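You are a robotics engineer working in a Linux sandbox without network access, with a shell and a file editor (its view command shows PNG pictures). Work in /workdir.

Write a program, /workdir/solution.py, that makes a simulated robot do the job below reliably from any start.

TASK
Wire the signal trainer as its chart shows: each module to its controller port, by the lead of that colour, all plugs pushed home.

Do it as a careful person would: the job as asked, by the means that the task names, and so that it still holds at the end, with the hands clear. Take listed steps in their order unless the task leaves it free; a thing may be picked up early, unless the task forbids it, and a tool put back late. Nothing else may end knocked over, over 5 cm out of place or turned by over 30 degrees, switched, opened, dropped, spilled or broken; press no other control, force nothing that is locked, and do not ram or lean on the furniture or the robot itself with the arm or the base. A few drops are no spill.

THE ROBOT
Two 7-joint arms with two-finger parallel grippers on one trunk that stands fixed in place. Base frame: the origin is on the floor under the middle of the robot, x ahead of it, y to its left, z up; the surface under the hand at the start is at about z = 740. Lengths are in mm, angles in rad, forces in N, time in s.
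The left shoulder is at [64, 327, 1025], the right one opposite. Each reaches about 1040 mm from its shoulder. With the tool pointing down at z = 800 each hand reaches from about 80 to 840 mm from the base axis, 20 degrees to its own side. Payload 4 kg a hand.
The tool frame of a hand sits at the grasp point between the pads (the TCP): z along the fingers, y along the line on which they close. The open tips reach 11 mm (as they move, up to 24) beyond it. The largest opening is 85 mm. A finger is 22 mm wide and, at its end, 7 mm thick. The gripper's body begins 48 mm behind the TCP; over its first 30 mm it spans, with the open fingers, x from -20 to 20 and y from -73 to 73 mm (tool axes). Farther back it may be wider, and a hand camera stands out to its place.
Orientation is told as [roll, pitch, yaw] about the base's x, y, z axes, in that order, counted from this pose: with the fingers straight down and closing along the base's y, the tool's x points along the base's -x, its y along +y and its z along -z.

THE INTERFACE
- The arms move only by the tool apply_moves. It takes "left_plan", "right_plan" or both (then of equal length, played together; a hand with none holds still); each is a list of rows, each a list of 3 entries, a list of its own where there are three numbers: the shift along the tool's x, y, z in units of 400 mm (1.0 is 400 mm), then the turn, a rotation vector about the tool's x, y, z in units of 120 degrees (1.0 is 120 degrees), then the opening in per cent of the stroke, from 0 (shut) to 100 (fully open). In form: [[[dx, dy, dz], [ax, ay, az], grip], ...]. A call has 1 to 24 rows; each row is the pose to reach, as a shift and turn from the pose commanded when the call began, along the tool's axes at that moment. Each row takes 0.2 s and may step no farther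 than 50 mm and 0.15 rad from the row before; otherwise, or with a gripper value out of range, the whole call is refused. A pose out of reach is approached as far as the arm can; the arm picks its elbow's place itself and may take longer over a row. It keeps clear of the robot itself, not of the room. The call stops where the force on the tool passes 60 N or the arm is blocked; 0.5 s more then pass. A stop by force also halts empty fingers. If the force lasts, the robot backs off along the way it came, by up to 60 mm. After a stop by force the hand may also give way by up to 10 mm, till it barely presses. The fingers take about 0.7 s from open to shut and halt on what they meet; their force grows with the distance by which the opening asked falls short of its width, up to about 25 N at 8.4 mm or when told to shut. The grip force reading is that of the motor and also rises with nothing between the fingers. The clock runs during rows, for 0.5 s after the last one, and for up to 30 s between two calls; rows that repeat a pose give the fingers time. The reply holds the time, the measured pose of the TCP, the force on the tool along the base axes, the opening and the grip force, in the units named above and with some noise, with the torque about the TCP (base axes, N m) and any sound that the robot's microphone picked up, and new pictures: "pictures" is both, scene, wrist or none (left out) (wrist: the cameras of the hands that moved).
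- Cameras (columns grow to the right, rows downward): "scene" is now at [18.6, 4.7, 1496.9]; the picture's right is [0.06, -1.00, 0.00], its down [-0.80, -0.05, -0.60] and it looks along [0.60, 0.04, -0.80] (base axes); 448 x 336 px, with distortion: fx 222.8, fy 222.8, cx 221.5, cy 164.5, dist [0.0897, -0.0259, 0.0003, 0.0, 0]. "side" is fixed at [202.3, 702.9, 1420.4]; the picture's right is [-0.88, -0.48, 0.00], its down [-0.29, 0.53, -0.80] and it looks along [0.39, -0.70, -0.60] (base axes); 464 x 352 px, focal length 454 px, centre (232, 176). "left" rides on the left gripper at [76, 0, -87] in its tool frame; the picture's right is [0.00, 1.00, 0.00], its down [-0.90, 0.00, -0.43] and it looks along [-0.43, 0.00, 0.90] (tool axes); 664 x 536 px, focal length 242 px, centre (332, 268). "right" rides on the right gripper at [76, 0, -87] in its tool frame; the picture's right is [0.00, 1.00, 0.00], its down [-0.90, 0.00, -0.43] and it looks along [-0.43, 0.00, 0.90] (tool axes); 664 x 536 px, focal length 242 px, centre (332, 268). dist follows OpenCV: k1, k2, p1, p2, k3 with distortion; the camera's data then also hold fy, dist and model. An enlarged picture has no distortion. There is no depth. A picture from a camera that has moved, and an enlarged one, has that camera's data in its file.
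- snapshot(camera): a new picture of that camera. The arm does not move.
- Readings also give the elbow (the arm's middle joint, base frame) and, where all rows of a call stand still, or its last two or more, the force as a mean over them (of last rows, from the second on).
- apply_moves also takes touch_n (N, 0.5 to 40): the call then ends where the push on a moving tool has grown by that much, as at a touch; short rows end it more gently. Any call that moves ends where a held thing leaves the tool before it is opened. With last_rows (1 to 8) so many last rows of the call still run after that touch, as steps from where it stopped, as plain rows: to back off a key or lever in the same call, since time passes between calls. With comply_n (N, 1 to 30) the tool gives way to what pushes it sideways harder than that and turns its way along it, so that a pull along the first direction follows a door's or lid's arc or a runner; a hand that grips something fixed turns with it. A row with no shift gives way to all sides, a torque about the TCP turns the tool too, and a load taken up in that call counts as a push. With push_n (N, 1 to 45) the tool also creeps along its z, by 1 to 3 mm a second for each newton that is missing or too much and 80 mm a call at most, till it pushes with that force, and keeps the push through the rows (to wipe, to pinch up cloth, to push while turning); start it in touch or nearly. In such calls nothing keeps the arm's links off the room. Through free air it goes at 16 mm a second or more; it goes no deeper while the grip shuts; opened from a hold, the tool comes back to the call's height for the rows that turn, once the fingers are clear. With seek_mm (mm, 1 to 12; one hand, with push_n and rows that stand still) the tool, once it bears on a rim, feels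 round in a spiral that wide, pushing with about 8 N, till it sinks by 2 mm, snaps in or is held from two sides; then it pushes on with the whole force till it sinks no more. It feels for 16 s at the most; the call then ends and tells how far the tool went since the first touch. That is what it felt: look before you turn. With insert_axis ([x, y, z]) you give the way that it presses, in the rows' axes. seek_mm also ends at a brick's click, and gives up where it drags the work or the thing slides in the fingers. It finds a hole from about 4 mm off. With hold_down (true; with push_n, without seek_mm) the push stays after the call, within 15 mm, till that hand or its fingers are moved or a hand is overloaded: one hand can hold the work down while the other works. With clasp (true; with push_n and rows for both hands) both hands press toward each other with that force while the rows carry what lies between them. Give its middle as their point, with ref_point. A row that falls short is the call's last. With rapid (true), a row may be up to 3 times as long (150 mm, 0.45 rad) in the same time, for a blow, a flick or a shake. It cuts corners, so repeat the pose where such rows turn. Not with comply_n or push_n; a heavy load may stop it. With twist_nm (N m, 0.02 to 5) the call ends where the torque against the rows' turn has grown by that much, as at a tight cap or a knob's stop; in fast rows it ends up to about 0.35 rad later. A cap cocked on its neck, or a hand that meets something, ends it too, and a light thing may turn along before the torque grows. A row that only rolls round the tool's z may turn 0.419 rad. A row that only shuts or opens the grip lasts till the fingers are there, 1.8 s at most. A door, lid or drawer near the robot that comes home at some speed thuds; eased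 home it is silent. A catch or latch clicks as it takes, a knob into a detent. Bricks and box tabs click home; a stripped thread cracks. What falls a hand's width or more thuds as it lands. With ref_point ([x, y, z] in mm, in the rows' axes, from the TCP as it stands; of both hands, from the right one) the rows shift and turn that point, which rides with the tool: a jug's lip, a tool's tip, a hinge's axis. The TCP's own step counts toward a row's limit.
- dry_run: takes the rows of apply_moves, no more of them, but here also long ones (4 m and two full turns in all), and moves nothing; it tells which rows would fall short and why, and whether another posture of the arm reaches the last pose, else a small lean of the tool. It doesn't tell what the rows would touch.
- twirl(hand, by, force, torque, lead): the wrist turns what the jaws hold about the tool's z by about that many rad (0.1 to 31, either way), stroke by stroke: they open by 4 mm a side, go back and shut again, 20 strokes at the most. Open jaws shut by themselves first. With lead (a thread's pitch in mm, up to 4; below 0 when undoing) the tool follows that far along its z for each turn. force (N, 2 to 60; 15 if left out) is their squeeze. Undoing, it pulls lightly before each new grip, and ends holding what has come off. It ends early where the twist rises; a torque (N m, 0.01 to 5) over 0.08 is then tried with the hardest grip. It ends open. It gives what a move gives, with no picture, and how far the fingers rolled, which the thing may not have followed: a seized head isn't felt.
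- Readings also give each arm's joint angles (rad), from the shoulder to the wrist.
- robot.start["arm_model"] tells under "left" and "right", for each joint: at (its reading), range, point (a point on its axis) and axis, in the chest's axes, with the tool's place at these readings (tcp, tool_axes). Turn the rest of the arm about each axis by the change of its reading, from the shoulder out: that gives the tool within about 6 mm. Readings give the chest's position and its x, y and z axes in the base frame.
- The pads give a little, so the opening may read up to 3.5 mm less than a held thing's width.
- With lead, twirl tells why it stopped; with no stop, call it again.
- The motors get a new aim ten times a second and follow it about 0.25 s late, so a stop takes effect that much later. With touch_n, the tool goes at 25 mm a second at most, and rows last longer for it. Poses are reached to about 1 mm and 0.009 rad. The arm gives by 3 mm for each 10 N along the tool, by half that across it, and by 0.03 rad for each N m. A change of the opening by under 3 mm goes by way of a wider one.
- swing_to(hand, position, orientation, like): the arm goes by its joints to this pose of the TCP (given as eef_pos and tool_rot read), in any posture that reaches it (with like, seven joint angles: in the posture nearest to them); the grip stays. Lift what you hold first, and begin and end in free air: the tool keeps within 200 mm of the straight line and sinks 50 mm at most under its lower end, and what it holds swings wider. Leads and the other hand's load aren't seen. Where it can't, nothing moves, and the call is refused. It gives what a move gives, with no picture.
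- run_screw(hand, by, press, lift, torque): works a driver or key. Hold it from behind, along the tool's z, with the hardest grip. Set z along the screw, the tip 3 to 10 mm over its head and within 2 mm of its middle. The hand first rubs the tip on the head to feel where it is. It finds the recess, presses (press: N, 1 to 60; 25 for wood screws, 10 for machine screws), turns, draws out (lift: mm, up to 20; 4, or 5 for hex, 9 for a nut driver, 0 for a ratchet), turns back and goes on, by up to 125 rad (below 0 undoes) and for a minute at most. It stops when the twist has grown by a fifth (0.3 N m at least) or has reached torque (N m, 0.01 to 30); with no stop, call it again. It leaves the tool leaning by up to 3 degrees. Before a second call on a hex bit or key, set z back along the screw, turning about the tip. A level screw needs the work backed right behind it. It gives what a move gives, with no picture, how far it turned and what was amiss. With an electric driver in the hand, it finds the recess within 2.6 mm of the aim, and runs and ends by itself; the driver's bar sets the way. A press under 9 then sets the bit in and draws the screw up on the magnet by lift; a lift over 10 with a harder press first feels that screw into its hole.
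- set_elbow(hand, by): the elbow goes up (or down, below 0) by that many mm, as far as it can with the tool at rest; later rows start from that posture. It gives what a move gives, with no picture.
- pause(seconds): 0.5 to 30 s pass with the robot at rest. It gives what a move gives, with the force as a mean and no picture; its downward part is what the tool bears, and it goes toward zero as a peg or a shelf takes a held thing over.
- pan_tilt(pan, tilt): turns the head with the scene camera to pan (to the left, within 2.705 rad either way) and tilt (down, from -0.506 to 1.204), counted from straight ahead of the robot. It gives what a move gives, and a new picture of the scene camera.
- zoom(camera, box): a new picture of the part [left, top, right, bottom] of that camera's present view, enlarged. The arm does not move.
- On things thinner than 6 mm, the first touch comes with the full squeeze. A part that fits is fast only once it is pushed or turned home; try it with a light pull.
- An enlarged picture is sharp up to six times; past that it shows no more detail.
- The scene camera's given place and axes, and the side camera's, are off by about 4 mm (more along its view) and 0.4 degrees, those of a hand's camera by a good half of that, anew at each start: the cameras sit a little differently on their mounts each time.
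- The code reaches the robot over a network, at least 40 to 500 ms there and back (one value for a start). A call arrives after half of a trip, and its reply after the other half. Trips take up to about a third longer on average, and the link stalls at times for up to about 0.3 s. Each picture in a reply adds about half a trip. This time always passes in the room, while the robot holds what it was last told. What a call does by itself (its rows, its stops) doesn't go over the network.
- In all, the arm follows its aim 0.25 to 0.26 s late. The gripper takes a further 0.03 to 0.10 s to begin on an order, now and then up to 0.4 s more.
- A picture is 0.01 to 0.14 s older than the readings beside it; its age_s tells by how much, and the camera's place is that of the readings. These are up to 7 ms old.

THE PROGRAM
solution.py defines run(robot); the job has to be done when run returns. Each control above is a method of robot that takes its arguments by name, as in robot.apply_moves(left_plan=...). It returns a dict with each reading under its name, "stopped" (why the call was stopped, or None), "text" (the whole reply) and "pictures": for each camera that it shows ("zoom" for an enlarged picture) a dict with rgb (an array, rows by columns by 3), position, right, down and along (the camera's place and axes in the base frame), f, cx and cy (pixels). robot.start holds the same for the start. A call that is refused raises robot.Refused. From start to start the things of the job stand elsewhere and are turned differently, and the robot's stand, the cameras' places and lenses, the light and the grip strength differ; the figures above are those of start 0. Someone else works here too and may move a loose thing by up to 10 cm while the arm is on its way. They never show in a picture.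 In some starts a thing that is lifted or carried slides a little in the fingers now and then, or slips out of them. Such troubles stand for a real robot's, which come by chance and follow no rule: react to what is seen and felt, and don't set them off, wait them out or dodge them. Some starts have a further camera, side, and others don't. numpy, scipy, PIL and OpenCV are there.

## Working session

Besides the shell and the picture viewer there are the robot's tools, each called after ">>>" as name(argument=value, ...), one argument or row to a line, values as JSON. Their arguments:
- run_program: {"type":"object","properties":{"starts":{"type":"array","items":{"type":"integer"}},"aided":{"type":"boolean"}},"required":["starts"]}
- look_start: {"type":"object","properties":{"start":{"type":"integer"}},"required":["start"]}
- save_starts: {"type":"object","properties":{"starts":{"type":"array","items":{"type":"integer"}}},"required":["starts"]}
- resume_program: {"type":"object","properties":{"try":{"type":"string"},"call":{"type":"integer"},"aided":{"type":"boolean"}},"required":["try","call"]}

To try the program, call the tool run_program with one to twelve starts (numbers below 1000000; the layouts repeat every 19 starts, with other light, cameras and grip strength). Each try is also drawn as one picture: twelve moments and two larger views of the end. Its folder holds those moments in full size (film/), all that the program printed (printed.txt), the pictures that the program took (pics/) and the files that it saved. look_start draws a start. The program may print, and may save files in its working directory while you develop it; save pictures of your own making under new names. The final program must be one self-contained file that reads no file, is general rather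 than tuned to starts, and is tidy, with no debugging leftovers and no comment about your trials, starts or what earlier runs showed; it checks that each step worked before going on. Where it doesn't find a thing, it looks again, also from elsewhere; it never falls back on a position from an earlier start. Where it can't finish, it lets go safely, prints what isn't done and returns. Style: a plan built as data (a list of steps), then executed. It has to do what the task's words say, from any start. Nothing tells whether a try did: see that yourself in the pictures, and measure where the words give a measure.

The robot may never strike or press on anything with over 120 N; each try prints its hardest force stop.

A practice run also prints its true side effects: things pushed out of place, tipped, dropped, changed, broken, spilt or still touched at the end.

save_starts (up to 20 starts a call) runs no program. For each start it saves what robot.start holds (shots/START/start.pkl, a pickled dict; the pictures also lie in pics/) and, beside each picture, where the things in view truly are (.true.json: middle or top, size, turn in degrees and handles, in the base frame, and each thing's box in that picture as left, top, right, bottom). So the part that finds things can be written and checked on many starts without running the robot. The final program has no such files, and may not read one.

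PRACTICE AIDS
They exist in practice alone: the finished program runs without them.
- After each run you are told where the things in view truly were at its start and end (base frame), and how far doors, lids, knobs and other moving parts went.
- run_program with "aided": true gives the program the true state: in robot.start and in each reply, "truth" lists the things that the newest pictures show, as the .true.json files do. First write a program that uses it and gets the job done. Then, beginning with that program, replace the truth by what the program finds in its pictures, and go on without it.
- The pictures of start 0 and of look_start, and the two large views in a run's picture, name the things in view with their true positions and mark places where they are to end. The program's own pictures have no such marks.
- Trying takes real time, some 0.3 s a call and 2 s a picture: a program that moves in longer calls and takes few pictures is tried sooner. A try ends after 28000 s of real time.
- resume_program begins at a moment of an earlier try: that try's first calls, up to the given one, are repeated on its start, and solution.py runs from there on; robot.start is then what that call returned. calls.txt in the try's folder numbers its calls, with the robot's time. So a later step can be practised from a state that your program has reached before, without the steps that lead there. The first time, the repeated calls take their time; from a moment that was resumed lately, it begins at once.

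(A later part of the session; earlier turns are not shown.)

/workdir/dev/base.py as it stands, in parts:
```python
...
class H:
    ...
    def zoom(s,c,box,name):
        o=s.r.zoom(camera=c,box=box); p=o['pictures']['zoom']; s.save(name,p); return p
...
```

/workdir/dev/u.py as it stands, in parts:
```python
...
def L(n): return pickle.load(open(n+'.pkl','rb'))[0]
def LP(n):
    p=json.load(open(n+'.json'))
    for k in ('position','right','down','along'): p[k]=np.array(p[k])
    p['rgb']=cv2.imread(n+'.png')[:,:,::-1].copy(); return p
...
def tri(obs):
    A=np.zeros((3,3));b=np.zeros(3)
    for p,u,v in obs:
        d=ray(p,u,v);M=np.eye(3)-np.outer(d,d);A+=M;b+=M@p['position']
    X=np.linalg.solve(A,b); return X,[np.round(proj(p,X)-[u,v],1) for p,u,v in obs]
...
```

```bash
mkdir -p /workdir/src; cd /workdir/src; cat > a_head.py <<'EOF'
"""Wire the signal trainer as its chart shows.

The head camera finds the sockets and reads their labels and the chart.  From that a plan is built, one step
for each plug, and executed.  Every step looks at the leads anew, measures its plug with a hand camera, grips
it, checks it in the fingers, pushes it home and tries it with a light pull.  Lengths are in mm, angles in rad.
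"""
import itertools
from dataclasses import dataclass

import cv2
import numpy as np
from scipy import ndimage
from scipy.optimize import least_squares, linear_sum_assignment
from scipy.spatial.transform import Rotation

UP = np.array([0.0, 0.0, 1.0])
SIDES = {"left": 1, "right": -1}
MODULES = ("BUTTON", "SENSOR", "LAMP", "VALVE")
PORTS = ("IN A", "IN B", "OUT A", "OUT B")
# Hue range in degrees and least saturation of each lead.
COLOURS = {"red": (-14, 11, 0.42), "yellow": (44, 72, 0.45), "green": (105, 162, 0.34), "blue": (212, 236, 0.46)}

TABLE_Z = 740.0         # roughly; the sockets' measured height refines it
SOCKET_HEIGHT = 45.0    # over the table
RING_RADIUS, HOLE_RADIUS = 7.5, 2.8
# A plug along its axis, from the middle of its square body toward the pin.
BODY_HALF, BODY_RADIUS, BODY_ROUNDING = 13.0, 6.5, 1.3
PIN_TIP, BOOT_END = 27.0, -25.0
BOOT_RADII, CABLE_RADIUS = (4.4, 2.7), 1.8
LEAD_SPAN = 300.0       # how far apart the two plugs of a lead may be taken


class Trouble(Exception):
    """A step did not work out."""


def unit(v):
    return np.asarray(v, float) / np.linalg.norm(v)


def wrap(angle):
    return (angle + np.pi) % (2 * np.pi) - np.pi


def heading(yaw):
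    return np.array([np.cos(yaw), np.sin(yaw), 0.0])


def bearing(v):
    return float(np.arctan2(v[1], v[0]))


def turn(rotvec):
    return Rotation.from_rotvec(rotvec).as_matrix()


def euler(roll, pitch, yaw):
    return Rotation.from_euler("xyz", [roll, pitch, yaw]).as_matrix()


EOF
cat > b_view.py <<'EOF'
# ---------------------------------------------------------------- pictures

class View:
    """A picture and its camera.  The rows of axes are the picture's right, its down and the line of sight."""

    def __init__(self, picture, mount=np.zeros(6)):
        self.rgb = picture["rgb"]
        self.f = picture["f"]
        self.middle = np.array([picture["cx"], picture["cy"]]) - 0.5
        self.given = (np.array(picture["position"], float),
                      np.array([picture["right"], picture["down"], picture["along"]], float))
        self.remount(mount)
        self.masks = {}

    def remount(self, mount):
        """Corrects the camera's given place by a shift and a turn in its own axes."""
        position, axes = self.given
        self.position = position + mount[:3] @ axes
        self.axes = turn(mount[3:]) @ axes

    def depth(self, points):
        return (np.asarray(points) - self.position) @ self.axes[2]

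    def project(self, points):
        local = (np.asarray(points) - self.position) @ self.axes.T
        return self.middle + self.f * local[..., :2] / np.maximum(local[..., 2:], 1.0)

    def shows(self, points, margin=0):
        pixels = self.project(points)
        return ((pixels >= margin) & (pixels <= np.array(self.rgb.shape[1::-1]) - 1 - margin)).all(-1)

    def sample(self, image, points):
        """The image's values at a grid of points in space."""
        pixels = self.project(points).astype(np.float32)
        return cv2.remap(image, pixels[..., 0], pixels[..., 1], cv2.INTER_LINEAR)

    def grey(self):
        return cv2.cvtColor(self.rgb, cv2.COLOR_RGB2GRAY).astype(np.float32)

    def mask(self, colour):
        """1 where the picture shows that lead colour, else 0."""
        if not self.masks:
            smooth = cv2.GaussianBlur(self.rgb.astype(np.float32) / 255, (0, 0), 0.7)
            hue, saturation, value = cv2.split(cv2.cvtColor(smooth, cv2.COLOR_RGB2HSV))
            for name, (low, high, least) in COLOURS.items():
                inside = ((hue - low) % 360 < high - low) & (saturation > least) & (saturation * value > 0.09)
                self.masks[name] = inside.astype(np.float32)
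        return self.masks[colour]


def grid(middle, across, down, half_width, half_height, step):
    """Points on a plane, laid out as a picture whose right is across."""
    columns = np.arange(-half_width, half_width + step / 2, step)[None, :, None]
    rows = np.arange(-half_height, half_height + step / 2, step)[:, None, None]
    return np.asarray(middle) + columns * np.asarray(across) + rows * np.asarray(down)


def ring_match(image, step, squash=1.0):
    """How well each pixel of a flattened picture passes for the middle of a socket's ring."""
    reach = int(1.5 * RING_RADIUS / step)
    y, x = np.mgrid[-reach:reach + 1, -reach:reach + 1] * step
    radius = np.hypot(x, y / squash)
    ring = cv2.GaussianBlur(((radius < RING_RADIUS) & (radius > HOLE_RADIUS)).astype(np.float32), (0, 0), 0.8 / step)
    padded = cv2.copyMakeBorder(image, *[reach] * 4, cv2.BORDER_REPLICATE)
    contrast = cv2.matchTemplate(padded, (ring - ring.mean()) / (ring.var() * ring.size), cv2.TM_CCORR)
    return cv2.matchTemplate(padded, ring, cv2.TM_CCOEFF_NORMED) * (contrast > 20)


def word_picture(word):
    """The word in bold capitals, bright on dark, 40 pixels high."""
    parts = []
    for letter in word:
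        width = {" ": 8, "I": 9, "M": 41, "O": 40, "A": 40, "V": 38, "L": 30, "E": 32, "P": 32}.get(letter, 35)
        glyph = np.zeros((140, 140), np.uint8)
        cv2.putText(glyph, letter, (20, 110), cv2.FONT_HERSHEY_SIMPLEX, 3.5, 255, 16)
        if letter != " ":
            x, y, w, h = cv2.boundingRect(glyph)
            glyph = glyph[y:y + h, x:x + w]
        gap = 2 if letter in "ALTV" else 4
        parts.append(np.pad(cv2.resize(glyph, (width, 40), interpolation=cv2.INTER_AREA), ((0, 0), (gap, gap))))
    return np.hstack(parts).astype(np.float32)


def read_words(patches, words):
    """Gives each patch (bright letters 11 to 24 pixels high) one of the words, or None where that is in doubt."""
    scores = np.zeros((len(patches), len(words)))
    for j, word in enumerate(words):
        picture = np.pad(word_picture(word), ((7, 7), (12, 12)))
        for height, stretch in itertools.product(np.geomspace(11, 24, 10), np.geomspace(0.74, 1.12, 12)):
            template = cv2.resize(picture, None, fx=height * stretch / 40, fy=height / 40, interpolation=cv2.INTER_AREA)
            template = cv2.GaussianBlur(template, (0, 0), 1.0)
            for i, patch in enumerate(patches):
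                if (np.array(template.shape) <= patch.shape).all():
                    scores[i, j] = max(scores[i, j], cv2.matchTemplate(patch, template, cv2.TM_CCOEFF_NORMED).max())
    rows, columns = linear_sum_assignment(scores, maximize=True)
    chosen = scores[:, columns]
    gain = np.diag(chosen)[:, None] + np.diag(chosen) - chosen - chosen.T + np.eye(len(rows))
    DEBUG("read", np.round(np.diag(chosen), 2), round(gain.min(), 3))
    if np.diag(chosen).min() < 0.5 or gain.min() < 0.03:
        return None
    return [words[j] for j in columns]


def read_chart(view):
    """The chart's rows as (module, colour, port), or None."""
    bars = {}
    for colour in COLOURS:
        count, labels = cv2.connectedComponents(view.mask(colour).astype(np.uint8))
        for label in range(1, count):
            pixels = np.argwhere(labels == label)[:, ::-1].astype(float)
            if np.ptp(pixels[:, 0]) < 40:
                continue
            along = np.linalg.svd(pixels - pixels.mean(0), full_matrices=False)[2][0]
            along *= np.sign(along[0])
            offsets = (pixels - pixels.mean(0)) @ np.array([along, [-along[1], along[0]]]).T
            if along[0] > 0.85 and np.ptp(offsets[:, 1]) < 0.12 * np.ptp(offsets[:, 0]):
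                ends = pixels.mean(0) + np.outer([offsets[:, 0].min(), offsets[:, 0].max()], along)
                bars.setdefault(colour, []).append(ends)
    if len(bars) < len(COLOURS):
        return None
    ends = np.array(min(itertools.product(*bars.values()), key=lambda four: np.ptp(four, axis=0).sum()))
    order = np.argsort(ends[:, 0, 1])
    ink, columns = -view.grey(), []
    for side, words in enumerate((MODULES, PORTS)):
        down = (ends[order[-1], side] - ends[order[0], side]) / 3
        patches = []
        for bar in ends:
            along = bar[1] - bar[0]
            middle = bar[side] + along * (0.33 if side else -0.33)
            pixels = grid(middle, along / 170, down / 50, 64, 22, 1).astype(np.float32)
            patches.append(cv2.remap(ink, pixels[..., 0], pixels[..., 1], cv2.INTER_CUBIC, None, cv2.BORDER_REPLICATE))
        columns.append(read_words(patches, words))
    if None in columns:
        return None
    return [(columns[0][i], list(bars)[i], columns[1][i]) for i in order]


# ---------------------------------------------------------------- the trainer

@dataclass
class Trainer:
    """The row of sockets: its middle, the way in which plugs go in, and each socket's offset to the left."""
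    middle: np.ndarray
    yaw: float
    offsets: np.ndarray
    labels: list = None

    @property
    def inward(self):
        return heading(self.yaw)

    @property
    def left(self):
        return heading(self.yaw + np.pi / 2)

    @property
    def table(self):
        return self.middle[2] - SOCKET_HEIGHT

    def at(self, before, left, height=SOCKET_HEIGHT):
        """The point so far before the front, left of the middle and over the table."""
        return self.middle - before * self.inward + left * self.left + (height - SOCKET_HEIGHT) * UP

    def local(self, points):
        """The reverse of at."""
        return (np.asarray(points) - self.middle) @ np.array([-self.inward, self.left, UP]).T + SOCKET_HEIGHT * UP

    def offset(self, label):
        return self.offsets[self.labels.index(label)]

    def socket(self, label):
        return self.at(0, self.offset(label))

    def clearance(self, points):
        """The least distance of the points from the boxes, the parts on top of them and the chart."""
        local = self.local(points)
        local[:, 1] = np.abs(local[:, 1])
        width = np.abs(self.offsets).max()
        blocks = ((0, width + 45, 88), (-25, width + 35, 150), (-100, 230, 430))
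        return min(np.max([local[:, 0] - front, local[:, 1] - half, local[:, 2] - top], axis=0).min()
                   for front, half, top in blocks)


def find_trainer(views):
    """Finds the row of socket rings in pictures from the head, or gives None."""
    points = grid([600, 0, TABLE_Z + SOCKET_HEIGHT], [0, -1, 0], [-1, 0, 0], 700, 330, 1.0)
    score = np.max([ring_match(view.sample(view.grey(), points), 1.0, 0.75) * view.shows(points, 6)
                    for view in views], axis=0)
    peaks = (score > 0.6) & (score == ndimage.maximum_filter(score, 25))
    rings, scores = points[peaks], score[peaks]
    wanted, best = len(MODULES + PORTS), (0, None)
    for a, b in itertools.combinations(rings, 2):
        near = np.flatnonzero((np.abs(np.cross(rings - a, unit(b - a))[:, 2]) < 2.5)
                              & (np.linalg.norm(rings - a, axis=1) < 700))
        near = near[np.argsort(-scores[near])[:wanted]]
        if len(near) == wanted and scores[near].sum() > best[0]:
            best = (scores[near].sum(), rings[near])
    DEBUG("rings", len(rings), round(best[0] / wanted, 2))
    if best[0] < 0.72 * wanted:
        return None
    middle = best[1].mean(0)
    left = np.linalg.svd(best[1] - middle)[2][0]
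    left *= np.sign(left[1])
    return Trainer(middle, bearing(left) - np.pi / 2, np.sort((best[1] - middle) @ left))


def read_labels(trainer, views):
    """The words over the sockets, or None."""
    patches = []
    for offset in trainer.offsets:
        half = min(42, 0.56 * np.sort(np.abs(trainer.offsets - offset))[1])
        points = grid(trainer.at(0, offset, SOCKET_HEIGHT + 28), -trainer.left, -UP, half, 13, 0.7)
        view = max(views, key=lambda v: v.shows(points).mean())
        patches.append(view.sample(view.grey(), points))
    return read_words(patches, MODULES + PORTS)


def find_ring(view, trainer, guess, reach):
    """The middle of the socket ring near the guess, on the trainer's front, or None."""
    step = 0.4
    points = grid(guess, -trainer.left, -UP, reach + 12, reach + 12, step)
    if not view.shows(guess, 8):
        return None
    score = ring_match(view.sample(view.grey(), points), step)
    score[np.linalg.norm(points - guess, axis=2) > reach] = 0
    if score.max() < 0.8:
        return None
    weight = np.maximum(score - 0.9 * score.max(), 0)
    return np.tensordot(weight, points, 2) / weight.sum()


def calibrate(trainer, views):
    """Fits the row of sockets and each hand camera's mount to the rings that views (lists by hand) show."""
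    sightings = []
    for h, hand in enumerate(SIDES):
        for view in views[hand]:
            for i, offset in enumerate(trainer.offsets):
                ring = find_ring(view, trainer, trainer.at(0, offset), 20)
                if ring is not None:
                    sightings.append((h, view, i, view.project(ring), view.depth(ring) / view.f))
    if any(len({id(s[1]) for s in sightings if s[0] == h}) < 2 for h in range(2)):
        return None
    start = np.concatenate([np.zeros(12), trainer.middle, [trainer.yaw], trainer.offsets])
    spread = np.array(([2.0] * 3 + [0.004] * 3) * 2 + [10, 10, 5, 0.02] + [1.5] * len(trainer.offsets))

    def unpack(x):
        x = start + x * spread
        return Trainer(x[12:15], x[15], x[16:], trainer.labels), dict(zip(SIDES, x[:12].reshape(2, 6)))

    def misses(x):
        row, mounts = unpack(x)
        for hand in SIDES:
            for view in views[hand]:
                view.remount(mounts[hand])
        return np.array([(view.project(row.at(0, row.offsets[i])) - pixel) * size
                         for _, view, i, pixel, size in sightings])

    fit = least_squares(lambda x: np.concatenate([misses(x).ravel() / 0.2, x]), np.zeros(len(start)),
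                        loss="soft_l1", f_scale=2.0)
    error = np.median(np.linalg.norm(misses(fit.x), axis=1))
    DEBUG("calibrated", len(sightings), round(error, 2), unpack(fit.x))
    return unpack(fit.x) if error < 0.8 else None


EOF
cat > ../build.sh <<'EOF'
#!/bin/bash
# build.sh [extra]: development build with DEBUG output
cd /workdir
{ cat src/a_head.py; cat dev/debug.py; cat src/[b-z]_*.py; [ -n "$1" ] && cat "$1"; } > ${OUT:-solution.py}
EOF
chmod +x ../build.sh
cat > ../dev/debug.py <<'EOF'
np.set_printoptions(suppress=True, precision=3, linewidth=200)
def DEBUG(*a): print("  #", *a)


EOF
cd ..; OUT=dev/sol.py ./build.sh; ./py -c "
from u import *
import sol,time
for d in sorted(glob.glob('runs/00[67]_start*')):
    t=time.time()
    V=[sol.View(L(d+'/'+n)) for n in ('s0','s1','s2')]
    T=sol.find_trainer(V[:2]); print(d,T)
    if T: print(sol.read_labels(T,V[:2]))
    print(sol.read_chart(V[2]),round(time.time()-t,1))
" 2>&1 | cut -c1-220
```

```text
  # rings 10 0.85
runs/006_start17 Trainer(middle=array([500.625, -22.875, 785.   ]), yaw=0.009228022695610516, offsets=array([-269.135, -180.13 ,  -84.134,  -32.127,   31.879,   83.877,  179.882,  269.888]), labels=None)
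  # read [0.86 0.89 0.9  0.92 0.91 0.92 0.89 0.86] 0.199
['VALVE', 'LAMP', 'OUT B', 'OUT A', 'IN B', 'IN A', 'SENSOR', 'BUTTON']
  # read [0.84 0.83 0.87 0.83] 0.669
  # read [0.9  0.89 0.89 0.88] 0.278
[('BUTTON', 'green', 'IN B'), ('SENSOR', 'yellow', 'IN A'), ('VALVE', 'blue', 'OUT A'), ('LAMP', 'red', 'OUT B')] 6.9
  # rings 18 0.9
runs/007_start1 Trainer(middle=array([490.5  ,  72.625, 785.   ]), yaw=-0.004914845166427151, offsets=array([-267.629, -178.625,  -83.626,  -31.627,   31.377,   83.376,  178.375,  268.379]), labels=None)
  # read [0.89 0.93 0.89 0.93 0.95 0.95 0.86 0.89] 0.172
['VALVE', 'LAMP', 'OUT B', 'OUT A', 'IN B', 'IN A', 'SENSOR', 'BUTTON']
  # read [0.88 0.88 0.88 0.86] 0.658
  # read [0.92 0.91 0.93 0.9 ] 0.267
[('BUTTON', 'green', 'IN B'), ('SENSOR', 'yellow', 'IN A'), ('VALVE', 'blue', 'OUT A'), ('LAMP', 'red', 'OUT B')] 6.9
  # rings 14 0.93
runs/007_start11 Trainer(middle=array([644.25 ,  69.875, 785.   ]), yaw=-0.005565994567685362, offsets=array([-267.878, -178.879,  -83.875,  -31.876,   32.123,   83.128,  179.126,  268.131]), labels=None)
  # read [0.87 0.91 0.92 0.9  0.95 0.93 0.9  0.89] 0.145
['VALVE', 'LAMP', 'OUT B', 'OUT A', 'IN B', 'IN A', 'SENSOR', 'BUTTON']
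  # read [0.9  0.88 0.87 0.86] 0.615
  # read [0.93 0.9  0.91 0.89] 0.255
[('BUTTON', 'green', 'IN B'), ('SENSOR', 'yellow', 'IN A'), ('VALVE', 'blue', 'OUT A'), ('LAMP', 'red', 'OUT B')] 6.4
  # rings 19 0.9
runs/007_start12 Trainer(middle=array([504.625, 127.   , 785.   ]), yaw=-0.0036528813315421793, offsets=array([-272.   , -182.001,  -85.002,  -33.002,   32.001,   85.001,  182.   ,  273.003]), labels=None)
  # read [0.88 0.93 0.89 0.92 0.96 0.95 0.9  0.89] 0.142
['VALVE', 'LAMP', 'OUT B', 'OUT A', 'IN B', 'IN A', 'SENSOR', 'BUTTON']
  # read [0.89 0.88 0.87 0.86] 0.655
  # read [0.93 0.91 0.92 0.9 ] 0.278
[('BUTTON', 'green', 'IN B'), ('SENSOR', 'yellow', 'IN A'), ('VALVE', 'blue', 'OUT A'), ('LAMP', 'red', 'OUT B')] 6.5
  # rings 12 0.92
runs/007_start13 Trainer(middle=array([591.   ,  72.125, 785.   ]), yaw=0.0, offsets=array([-268.125, -178.125,  -83.125,  -32.125,   31.875,   82.875,  178.875,  267.875]), labels=None)
  # read [0.86 0.9  0.91 0.94 0.92 0.92 0.87 0.9 ] 0.222
['VALVE', 'LAMP', 'OUT B', 'OUT A', 'IN B', 'IN A', 'SENSOR', 'BUTTON']
  # read [0.86 0.88 0.87 0.84] 0.681
  # read [0.91 0.9  0.9  0.88] 0.262
[('BUTTON', 'green', 'IN B'), ('SENSOR', 'yellow', 'IN A'), ('VALVE', 'blue', 'OUT A'), ('LAMP', 'red', 'OUT B')] 5.8
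  # rings 13 0.9
runs/007_start15 Trainer(middle=array([547.   ,  24.625, 785.   ]), yaw=0.0, offsets=array([-268.625, -179.625,  -83.625,  -31.625,   31.375,   83.375,  179.375,  269.375]), labels=None)
  # read [0.88 0.91 0.93 0.91 0.94 0.93 0.86 0.88] 0.201
['VALVE', 'LAMP', 'OUT B', 'OUT A', 'IN B', 'IN A', 'SENSOR', 'BUTTON']
  # read [0.87 0.91 0.87 0.86] 0.641
  # read [0.94 0.91 0.91 0.91] 0.289
[('BUTTON', 'green', 'IN B'), ('SENSOR', 'yellow', 'IN A'), ('VALVE', 'blue', 'OUT A'), ('LAMP', 'red', 'OUT B')] 4.8
  # rings 24 0.94
runs/007_start16 Trainer(middle=array([550.  , -33.25, 785.  ]), yaw=0.0, offsets=array([-268.75, -178.75,  -83.75,  -31.75,   32.25,   83.25,  179.25,  268.25]), labels=None)
  # read [0.89 0.93 0.88 0.89 0.95 0.95 0.87 0.9 ] 0.136
['VALVE', 'LAMP', 'OUT B', 'OUT A', 'IN B', 'IN A', 'SENSOR', 'BUTTON']
  # read [0.91 0.91 0.89 0.88] 0.648
  # read [0.95 0.92 0.91 0.91] 0.26
[('BUTTON', 'green', 'IN B'), ('SENSOR', 'yellow', 'IN A'), ('VALVE', 'blue', 'OUT A'), ('LAMP', 'red', 'OUT B')] 6.0
  # rings 14 0.9
runs/007_start2 Trainer(middle=array([545.125, -80.   , 785.   ]), yaw=0.01514627229214871, offsets=array([-271.028, -180.023,  -84.004,  -32.01 ,   32.998,   84.007,  180.027,  270.032]), labels=None)
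  # read [0.86 0.91 0.9  0.91 0.94 0.94 0.88 0.9 ] 0.205
['VALVE', 'LAMP', 'OUT B', 'OUT A', 'IN B', 'IN A', 'SENSOR', 'BUTTON']
  # read [0.85 0.87 0.85 0.84] 0.663
  # read [0.9  0.89 0.9  0.89] 0.287
[('BUTTON', 'green', 'IN B'), ('SENSOR', 'yellow', 'IN A'), ('VALVE', 'blue', 'OUT A'), ('LAMP', 'red', 'OUT B')] 7.0
  # rings 19 0.91
runs/007_start3 Trainer(middle=array([494.125,  67.   , 785.   ]), yaw=0.006755468113653906, offsets=array([-269.007, -179.002,  -83.004,  -31.998,   32.   ,   83.999,  179.004,  268.008]), labels=None)
  # read [0.88 0.93 0.91 0.92 0.94 0.96 0.83 0.92] 0.136
['VALVE', 'LAMP', 'OUT B', 'OUT A', 'IN B', 'IN A', 'SENSOR', 'BUTTON']
  # read [0.88 0.88 0.9  0.87] 0.691
  # read [0.92 0.91 0.92 0.91] 0.278
[('BUTTON', 'green', 'IN B'), ('SENSOR', 'yellow', 'IN A'), ('VALVE', 'blue', 'OUT A'), ('LAMP', 'red', 'OUT B')] 6.4
  # rings 11 0.86
runs/007_start5 Trainer(middle=array([496.875,  73.5  , 785.   ]), yaw=-0.003196505697381502, offsets=array([-268.501, -178.502,  -83.499,  -31.499,   31.5  ,   83.5  ,  178.499,  268.502]), labels=None)
  # read [0.87 0.91 0.89 0.91 0.93 0.95 0.86 0.89] 0.176
['VALVE', 'LAMP', 'OUT B', 'OUT A', 'IN B', 'IN A', 'SENSOR', 'BUTTON']
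  # read [0.87 0.89 0.87 0.85] 0.669
  # read [0.91 0.91 0.91 0.9 ] 0.273
[('BUTTON', 'green', 'IN B'), ('SENSOR', 'yellow', 'IN A'), ('VALVE', 'blue', 'OUT A'), ('LAMP', 'red', 'OUT B')] 6.6
  # rings 10 0.88
runs/007_start8 Trainer(middle=array([541.5  ,  26.125, 785.   ]), yaw=-0.008836085459718923, offsets=array([-270.137, -180.131,  -84.126,  -32.128,   31.878,   83.876,  179.881,  270.887]), labels=None)
  # read [0.85 0.88 0.89 0.9  0.92 0.9  0.88 0.87] 0.196
['VALVE', 'LAMP', 'OUT B', 'OUT A', 'IN B', 'IN A', 'SENSOR', 'BUTTON']
  # read [0.83 0.86 0.86 0.85] 0.635
  # read [0.88 0.91 0.9  0.89] 0.28
[('BUTTON', 'green', 'IN B'), ('SENSOR', 'yellow', 'IN A'), ('VALVE', 'blue', 'OUT A'), ('LAMP', 'red', 'OUT B')] 6.6
```

```bash
cd /workdir/src; cat > c_plug.py <<'EOF'
# ---------------------------------------------------------------- plugs and cables

@dataclass
class Plug:
    """A plug's pose: the middle of its body, and axes whose x points along the pin."""
    colour: str
    middle: np.ndarray
    axes: np.ndarray

    @property
    def yaw(self):
        return bearing(self.axes[:, 0])

    @property
    def pitch(self):
        """How far the pin points up."""
        return float(np.arcsin(self.axes[2, 0]))

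    def at(self, along):
        return self.middle + along * self.axes[:, 0]

    def moved(self, change):
        """Shifted (three numbers) and turned (three more) in its own axes."""
        return Plug(self.colour, self.middle + self.axes @ change[:3], self.axes @ turn(change[3:]))


def plug_stencil(yaw):
    """Weights that a plug seen from above fits: 1 mm a pixel, x to the right and y downward."""
    y, x = np.mgrid[-34:35, -34:35]
    along, aside = x * np.cos(yaw) + y * np.sin(yaw), np.abs(y * np.cos(yaw) - x * np.sin(yaw))
    body = (np.abs(along) < BODY_HALF - 1) & (aside < BODY_RADIUS - 1)
    boot = (along < -BODY_HALF) & (along > BOOT_END - 6) & (aside < 2.5)
    around = (along > BOOT_END) & (along < PIN_TIP) & (aside < 14) & (
        (along > BODY_HALF + 4) | (aside > np.where(along < -BODY_HALF - 5, 6, 10)))
    return (0.75 * body / body.sum() + 0.25 * boot / boot.sum() - 1.2 * around / around.sum()).astype(np.float32)


STENCILS = {yaw: plug_stencil(yaw) for yaw in np.radians(np.arange(-180, 180, 6))}


def spot_plugs(views, colour, points, allowed=True):
    """Rough poses of that colour's plugs on a level grid of points (1 mm apart, along x and y), best first."""
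    seen = np.array([view.shows(points) for view in views])
    cover = sum(view.sample(view.mask(colour), points) for view in views) / np.maximum(seen.sum(0), 1) * allowed
    cover = np.pad(cover.astype(np.float32), 46)
    bulk = cv2.blur(cover, (11, 11))
    found = []
    while bulk.max() > 0.5 and len(found) < 8:
        row, column = np.unravel_index(bulk.argmax(), bulk.shape)
        row, column = np.clip([row, column], 46, np.array(bulk.shape) - 47)
        patch = cover[row - 46:row + 47, column - 46:column + 47]
        fits = {yaw: cv2.minMaxLoc(cv2.matchTemplate(patch, stencil, cv2.TM_CCORR)) for yaw, stencil in STENCILS.items()}
        yaw = max(fits, key=lambda y: fits[y][1])
        _, score, _, (dx, dy) = fits[yaw]
        middle = points[row - 46, column - 46] + [dx - 12, dy - 12, 0]
        if all(np.linalg.norm(middle - plug.middle) > 12 for _, plug in found):
            found.append((score, Plug(colour, middle, euler(0, 0, yaw))))
        cv2.circle(bulk, (int(column), int(row)), 14, 0, -1)
    DEBUG("spot", colour, [(round(s, 2), p.middle[:2].round(), round(np.degrees(p.yaw))) for s, p in found])
    return [plug for score, plug in sorted(found, key=lambda f: -f[0]) if score > 0.5]


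def outline(view, colour):
    """Pixels on the edge of that colour, but not where another lead or the picture's border cuts it off."""
    mask = cv2.morphologyEx(view.mask(colour), cv2.MORPH_CLOSE, np.ones((3, 3)))
    hidden = np.pad(sum(view.mask(other) for other in COLOURS if other != colour)[1:-1, 1:-1], 1, constant_values=1)
    hidden = cv2.dilate(hidden, np.ones((9, 9)))
    contours = cv2.findContours(mask.astype(np.uint8), cv2.RETR_EXTERNAL, cv2.CHAIN_APPROX_NONE)[0]
    pixels = np.concatenate([c[::2, 0] for c in contours if len(c) > 40] + [np.zeros((0, 2), int)])
    return pixels[hidden[pixels[:, 1], pixels[:, 0]] == 0].astype(float)


def outside_by(view, plug, pixels):
    """How far (mm) each pixel lies outside the plug's silhouette; below 0 inside it."""
    circle = np.linspace(0, 2 * np.pi, 24, endpoint=False)
    core = np.array([BODY_HALF, BODY_RADIUS, BODY_RADIUS]) - BODY_ROUNDING
    body = np.array(list(itertools.product((-1, 1), repeat=3))) * core
    boot = np.array([[x, r * np.cos(a), r * np.sin(a)]
                     for x, r in zip((-BODY_HALF, BOOT_END), BOOT_RADII) for a in circle[::2]])
    cable = np.array([[BOOT_END, 0, 0], [BOOT_END - 12, 0, 0]])
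    size = view.depth(plug.middle) / view.f
    distances = []
    for corners, radius in ((body, BODY_ROUNDING), (boot, 0.0), (cable, CABLE_RADIUS)):
        corners = plug.middle + corners @ plug.axes.T
        flat = view.project(corners)
        hull = flat[cv2.convexHull(flat.astype(np.float32), returnPoints=False)[:, 0]]
        edges = hull - np.roll(hull, 1, axis=0)
        angles = np.concatenate([circle, np.arctan2(-edges[:, 0], edges[:, 1])])
        normals = np.array([np.cos(angles), np.sin(angles)])
        support = (flat @ normals + (radius * view.f / view.depth(corners))[:, None]).max(0)
        distances.append((pixels @ normals - support).max(1))
    return (np.min(distances, axis=0) + 0.5) * size


def fit_plug(views, guess, spread, reaches=(5.0, 2.5, 1.2)):
    """Fits the plug to its outlines.  spread: how far off the guess may be.  Gives the plug and the share of
    its outline that agrees."""
    outlines = [outline(view, guess.colour) for view in views]
    spread, x = np.array(spread), np.zeros(6)

    def misses(x, chosen):
        plug = guess.moved(x * spread)
        return np.concatenate([outside_by(view, plug, pixels) for view, pixels in zip(views, chosen)])

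    def within(reach):
        plug = guess.moved(x * spread)
        return [pixels[np.abs(outside_by(view, plug, pixels)) < reach] for view, pixels in zip(views, outlines)]

    for reach in reaches:
        chosen = within(reach)
        if min(len(pixels) for pixels in chosen) < 20:
            return guess, 0.0
        weight = np.sqrt(40 * len(views) / sum(len(pixels) for pixels in chosen))
        x = least_squares(lambda x: np.concatenate([misses(x, chosen) * weight / 0.25, x]), x, loss="soft_l1",
                          f_scale=weight * 1.5, max_nfev=25, ftol=1e-4).x
    return guess.moved(x * spread), float(np.mean(np.abs(misses(x, within(4.0))) < 0.6))


def measure_plug(views, guess, table):
    """The pose of the plug near the guess from several close views, or None."""
    points = grid([*guess.middle[:2], table + BODY_RADIUS], [1, 0, 0], [0, 1, 0], 70, 70, 1.0)
    normal, sums, axis = np.zeros((3, 3)), np.zeros(3), []
    for view in views:
        spotted = spot_plugs([view], guess.colour, points)
        if spotted:
            plug = min(spotted, key=lambda p: np.linalg.norm(p.middle - guess.middle))
            ray = unit(plug.middle - view.position)
            normal += np.eye(3) - np.outer(ray, ray)
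            sums += (np.eye(3) - np.outer(ray, ray)) @ view.position
            axis.append(plug.axes[:, 0])
    if len(axis) < 2:
        return None
    middle, yaw = np.linalg.solve(normal, sums), bearing(np.sum(axis, axis=0))
    fits = [fit_plug(views, Plug(guess.colour, middle, euler(roll, 0, yaw + flip)), [6, 6, 8, 0.5, 0.3, 0.3])
            for roll, flip in ((0, 0), (np.pi / 4, 0), (0, np.pi))]
    plug, share = max(fits, key=lambda fit: fit[1])
    DEBUG("measured", plug.middle, np.degrees(Rotation.from_matrix(plug.axes).as_euler("xyz")).round(1), [round(f[1], 2) for f in fits])
    return plug if share > 0.55 and 3 < plug.middle[2] - table < 70 else None


def filled(views, colour, points):
    """Which of a grid of points every view shows as that colour, or hidden behind another lead."""
    own, any_lead = 0, True
    for view in views:
        own = own + (view.sample(view.mask(colour), points) > 0.3)
        any_lead = any_lead & (view.sample(sum(view.mask(c) for c in COLOURS), points) > 0.3)
    return any_lead & (own >= 2)


EOF
cat > d_hand.py <<'EOF'
# ---------------------------------------------------------------- the hands

TOOL_DOWN = np.diag([-1.0, 1.0, -1.0])
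STROKE = 85.0
FINGER_REACH, FINGER_HALF, FINGER_THICK = 24.0, 11.0, 7.5   # of nearly shut fingers, from the TCP
# Joints: the posture aimed at (elbow up and out) and the room kept to.  Both arms count them alike.
POSTURE = np.array([0.0, 0.5, -0.7, 1.4, 0.3, 1.2, 2.3])
POSTURE_WEIGHT = np.array([0.1, 0.1, 1.0, 0.1, 0.1, 0.1, 0.1])
JOINT_LOW = np.array([-2.6, 0.05, -1.9, 0.35, -1.6, 0.3, -2.9])
JOINT_HIGH = np.array([2.6, 1.7, 0.2, 2.4, 1.9, 1.95, 2.92])


@dataclass
class Pose:
    position: np.ndarray
    axes: np.ndarray

    def shifted(self, by):
        return Pose(self.position + by, self.axes)

    def place(self, points):
        return self.position + np.asarray(points) @ self.axes.T

    def local(self, points):
        return (np.asarray(points) - self.position) @ self.axes


def tool_axes(yaw, tilt):
    """Fingers down, leaning by tilt toward the yaw's heading; the camera is on the other side."""
    return euler(0, -tilt, yaw) @ TOOL_DOWN


def hand_points(opening):
    """Corners of the fingers, links, palm, wrist and camera in the tool frame."""
    side = opening / 2
    levels = ((11, 11, side + 8, FINGER_REACH), (11, 11, side + 14, 0), (14, 14, side + 32, -25), (20, 20, 70, -55),
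              (38, 38, 60, -80), (46, 80, 46, -160), (46, 46, 46, -300))
    points = [[x, y, z] for front, back, half, z in levels for x in (-front, back) for y in (-half, 0, half)]
    return np.array(points + list(itertools.product((55, 100), (-22, 22), (-65, -110))), float)


class Hand:
    """One arm with its gripper and camera.  cell keeps the newest readings."""

    def __init__(self, cell, name):
        self.cell, self.robot, self.name, self.side = cell, cell.robot, name, SIDES[name]
        self.grip = 100.0
        self.mount = np.zeros(6)
        start = self.robot.start
        model = start["arm_model"][name]
        chest = Pose(np.array(start["chest position"]), np.array(start["chest axes"]).T)
        self.joints_at = np.array(model["at"])
        self.joint_points = chest.place(model["point"])
        self.joint_axes = np.array([unit(chest.axes @ axis) for axis in model["axis"]])
        self.tool_at = Pose(chest.place(model["tcp"]), self.pose.axes)
        self.parked = False

    def reading(self, what):
        return self.cell.readings[f"{self.name}_{what}"]

    @property
    def pose(self):
        return Pose(np.array(self.reading("eef_pos"), float), euler(*self.reading("tool_rot")) @ TOOL_DOWN)

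    @property
    def force(self):
        return np.array(self.cell.readings.get(f"{self.name}_mean force", self.reading("ft_force")), float)

    def forward(self, joints):
        """The tool's pose at these joint angles, and its Jacobian."""
        moved, points, axes = Pose(np.zeros(3), np.eye(3)), [], []
        turns = turn(self.joint_axes * (joints - self.joints_at)[:, None])
        for point, axis, step in zip(self.joint_points, self.joint_axes, turns):
            points.append(moved.place(point))
            axes.append(moved.axes @ axis)
            moved = Pose(points[-1] - moved.axes @ step @ point, moved.axes @ step)
        tool = Pose(moved.place(self.tool_at.position), moved.axes @ self.tool_at.axes)
        return tool, np.hstack([np.cross(axes, tool.position - np.array(points)), axes]).T

    def posture(self, goal):
        """Joint angles for the pose, well inside their ranges, or None."""
        scale = np.array([1, 1, 1, 300, 300, 300])
        way = goal.position - self.joint_points[1]
        reach = -self.side * bearing(way)
        joints = POSTURE.copy()
        joints[0] = reach - 0.5
        joints[6] = 2.6 - reach - self.side * wrap(bearing(goal.axes[:, 1]) - np.pi / 2)
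        for _ in range(60):
            joints = np.clip(joints, JOINT_LOW, JOINT_HIGH)
            tool, jacobian = self.forward(joints)
            miss = scale * np.concatenate([goal.position - tool.position,
                                           Rotation.from_matrix(goal.axes @ tool.axes.T).as_rotvec()])
            matrix = np.vstack([scale[:, None] * jacobian, np.diag(POSTURE_WEIGHT), 4 * np.eye(7)])
            wanted = np.concatenate([miss, POSTURE_WEIGHT * (POSTURE - joints), np.zeros(7)])
            step = lsq_linear(matrix, wanted, (np.maximum(JOINT_LOW - joints, -0.3), np.minimum(JOINT_HIGH - joints, 0.3)),
                              method="bvls").x
            if np.linalg.norm(miss) < 0.5 or np.abs(step).max() < 2e-3:
                break
            joints = joints + step
        return joints if np.linalg.norm(miss) < 2 else None

    def swing(self, goal):
        """Goes through free air by the joints, into the planned posture."""
        joints = self.posture(goal)
        if joints is None:
            raise Trouble(f"the {self.name} hand can't reach {goal.position.round()}")
        self.parked = False
        orientation = Rotation.from_matrix(goal.axes @ TOOL_DOWN).as_euler("xyz")
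        reply = self.cell.call("swing_to", hand=self.name, position=goal.position.tolist(),
                               orientation=orientation.tolist(), like=joints.tolist())
        if reply["stopped"]:
            raise Trouble(reply["stopped"])

    def rows(self, goals, step, turn_step):
        """Rows for straight lines through the goals."""
        start = here = self.pose
        rows = []
        for goal in goals:
            shift, spin = goal.position - here.position, Rotation.from_matrix(goal.axes @ here.axes.T).as_rotvec()
            count = max(1, int(np.ceil(max(np.linalg.norm(shift) / step, np.linalg.norm(spin) / turn_step))))
            for part in np.arange(1, count + 1) / count:
                turned = Rotation.from_matrix(start.axes.T @ turn(spin * part) @ here.axes).as_rotvec()
                rows.append([(start.local(here.position + shift * part) / 400).tolist(),
                             (turned / np.radians(120)).tolist(), self.grip])
            here = goal
        return rows

    def go(self, goal, step=40.0, rest=0, **options):
        """Goes straight to the goal in rows of that length.  Gives the reason for a stop, or None."""
        self.parked = False
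        for _ in range(12):
            rows = self.rows([goal], step, min(0.14, 0.02 + step / 200))
            rows += rows[-1:] * rest
            stopped = self.cell.call("apply_moves", **{f"{self.name}_plan": rows[:24]}, **options)["stopped"]
            if stopped or len(rows) <= 24:
                return stopped
        return "the hand does not get there"

    def reach(self, goal, step=40.0, within=6.0, **options):
        """As go, where a stop or a shortfall is a trouble."""
        stopped = self.go(goal, step, **options)
        if stopped or np.linalg.norm(self.pose.position - goal.position) > within:
            raise Trouble(stopped or f"the {self.name} hand fell short")

    def settle(self, goal, within=0.5):
        """Takes up what a longer move has left."""
        for _ in range(4):
            if np.linalg.norm(self.pose.position - goal.position) < within:
                break
            self.reach(goal, 4.0, rest=1)

    def stand(self, rows=2, **options):
        return self.cell.call("apply_moves", **{f"{self.name}_plan": [[[0, 0, 0], [0, 0, 0], self.grip]] * rows}, **options)

    def open(self, width):
        """Sets the opening in mm; 0 grips."""
        self.grip = float(np.clip(100 * width / STROKE, 0, 100))
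        self.stand()
        return self.reading("width")

    def can_follow(self, goals):
        """Asks the robot whether straight lines through the goals can be gone from here."""
        reply = self.robot.dry_run(**{f"{self.name}_plan": self.rows(goals, 1000.0, 1.0)})
        return "would fall short" not in reply["text"]

    def park(self):
        if not self.parked:
            self.swing(Pose(np.array([350.0, self.side * 520.0, 1050.0]), tool_axes(self.side * 0.8, 0)))
            self.parked = True

    def look(self, point=None, half_width=None):
        """A picture, or an enlarged one of so many mm either side of the point."""
        if point is None:
            return View(self.robot.snapshot(camera=self.name)["pictures"][self.name], self.mount)
        tool, eye = self.pose, self.eye
        eye.position, eye.axes = tool.place(self.eye_in_tool.position), self.eye_in_tool.axes @ tool.axes.T
        return View(enlarge(self.robot, self.name, eye, point, half_width), self.mount)

    def learn_camera(self, sightings):
        """Notes the camera's place in the tool frame from pairs of a tool pose and a view."""
        self.eye = sightings[0][1]
        self.eye_in_tool = Pose(np.mean([tool.local(view.position) for tool, view in sightings], axis=0),
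                                np.mean([view.axes @ tool.axes for tool, view in sightings], axis=0))
        DEBUG("eye", self.name, self.eye_in_tool.position, np.std([tool.local(view.position) for tool, view in sightings], axis=0), self.eye_in_tool.axes[2])


def enlarge(robot, camera, view, point, half_width):
    """An enlarged picture of so many mm either side of a point in that camera's view."""
    size = np.array(view.rgb.shape[1::-1])
    half = np.minimum(size * half_width * view.f / view.depth(point) / size[0], size / 2)
    middle = np.clip(view.project(point), half, size - half)
    box = np.concatenate([middle - half, middle + half]).round().astype(int).tolist()
    return robot.zoom(camera=camera, box=box)["pictures"]["zoom"]


EOF
sed -i 's/from scipy.optimize import least_squares, linear_sum_assignment/from scipy.optimize import least_squares, linear_sum_assignment, lsq_linear/' a_head.py
cd ..; OUT=dev/sol.py ./build.sh; cat > dev/fake.py <<'EOF'
import pickle,sol,numpy as np
class R: pass
def hands(i=0):
    r=R(); r.start=pickle.load(open(f'/workdir/shots/{i}/start.pkl','rb')); c=R(); c.robot=r; c.readings=r.start
    return sol.Hand(c,'left'),sol.Hand(c,'right')
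EOF
./py -c "
from u import *
import sol,time,fake
l,r=fake.hands(0)
print(r.forward(np.array([0.927, 0.63, 0.293, 1.887, 0.899, 0.276, 1.581]))[0].position,'vs 559.8,-40.2,860.9')
print(l.forward(np.array([-0.349, 0.346, -0.887, 1.887, 0.382, 0.972, 2.436]))[0].position,'vs 430,210,960')
t=time.time();n=0
for yaw,tilt in ((0,.1),(0,.2),(0,.35),(0.6,.2),(1.2,.2),(-1.5,.2)):
  print('yaw',yaw,'tilt',tilt)
  for x in (650,550,450,350,280):
    print(x,''.join('#' if r.posture(sol.Pose(np.array([x,y,780.]),sol.tool_axes(yaw,tilt))) is not None else '.' for y in range(400,-501,-50))); n+=19
print((time.time()-t)/n)
print(l.posture(sol.Pose(np.array([350.,520,1050]),sol.tool_axes(.8,0))),r.posture(sol.Pose(np.array([350.,-520,1050]),sol.tool_axes(-.8,0))))
d='runs/007_start2';V=[sol.View(L(d+'/'+n)) for n in ('s0','s1')]
P=sol.grid([400,0,746.5],[1,0,0],[0,1,0],140,400,1.)
for c in sol.COLOURS: sol.spot_plugs(V,c,P)
# lamp, sensor, chart
a=L('runs/006_start17/s2');b=L('runs/006_start17/wright')
print('lamp top',tri([(a,360,272),(b,256,358)])[0],'sensor top',tri([(a,165,269),(b,615,361)])[0],'chart low',tri([(a,377,231),(b,237,414)])[0],'lamp box back top',tri([(a,343,262),(b,297,353)])[0])
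" 2>&1 | cut -c1-220
```

```text
[559.479 -40.519 860.509] vs 559.8,-40.2,860.9
[430.063 210.297 960.075] vs 430,210,960
yaw 0 tilt 0.1
650 ......#############
550 ....###############
450 ...################
350 ..############..###
280 .##########........
yaw 0 tilt 0.2
650 .....##############
550 ...################
450 ..#################
350 .###########......#
280 .##########........
yaw 0 tilt 0.35
650 ....###############
550 ...################
450 ..#################
350 .##########........
280 .#########.........
yaw 0.6 tilt 0.2
650 .....##########....
550 ...##############..
450 ..################.
350 .###########.....#.
280 ##########.........
yaw 1.2 tilt 0.2
650 ...................
550 .......#...........
450 ..###########......
350 .##############....
280 ##########.........
yaw -1.5 tilt 0.2
650 ........###########
550 ......#############
450 ....###############
350 ...################
280 ..###########......
0.013957137392278303
[-1.423  0.215 -1.012  1.713  0.188  1.318  2.717] [-1.424  0.214 -1.011  1.713  0.186  1.318  2.719]
  # spot red [(0.99, array([ 478., -214.]), 18), (0.99, array([ 447., -129.]), 18), (0.79, array([ 465., -217.]), -168)]
  # spot yellow [(0.95, array([ 375., -261.]), -30), (0.98, array([ 409., -188.]), -30), (0.88, array([ 363., -254.]), 150)]
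  # spot green [(0.99, array([395., -42.]), -6), (0.99, array([405.,  48.]), -6), (0.79, array([381., -40.]), 174), (0.79, array([390.,  49.]), 174)]
  # spot blue [(0.99, array([453.,  11.]), -12), (0.98, array([473.,  98.]), -12), (0.79, array([459., 101.]), 168)]
lamp top [ 530.933 -195.912  894.956] sensor top [554.391 155.043 878.222] chart low [ 644.681 -245.752  883.237] lamp box back top [ 629.475 -185.039  807.863]
```

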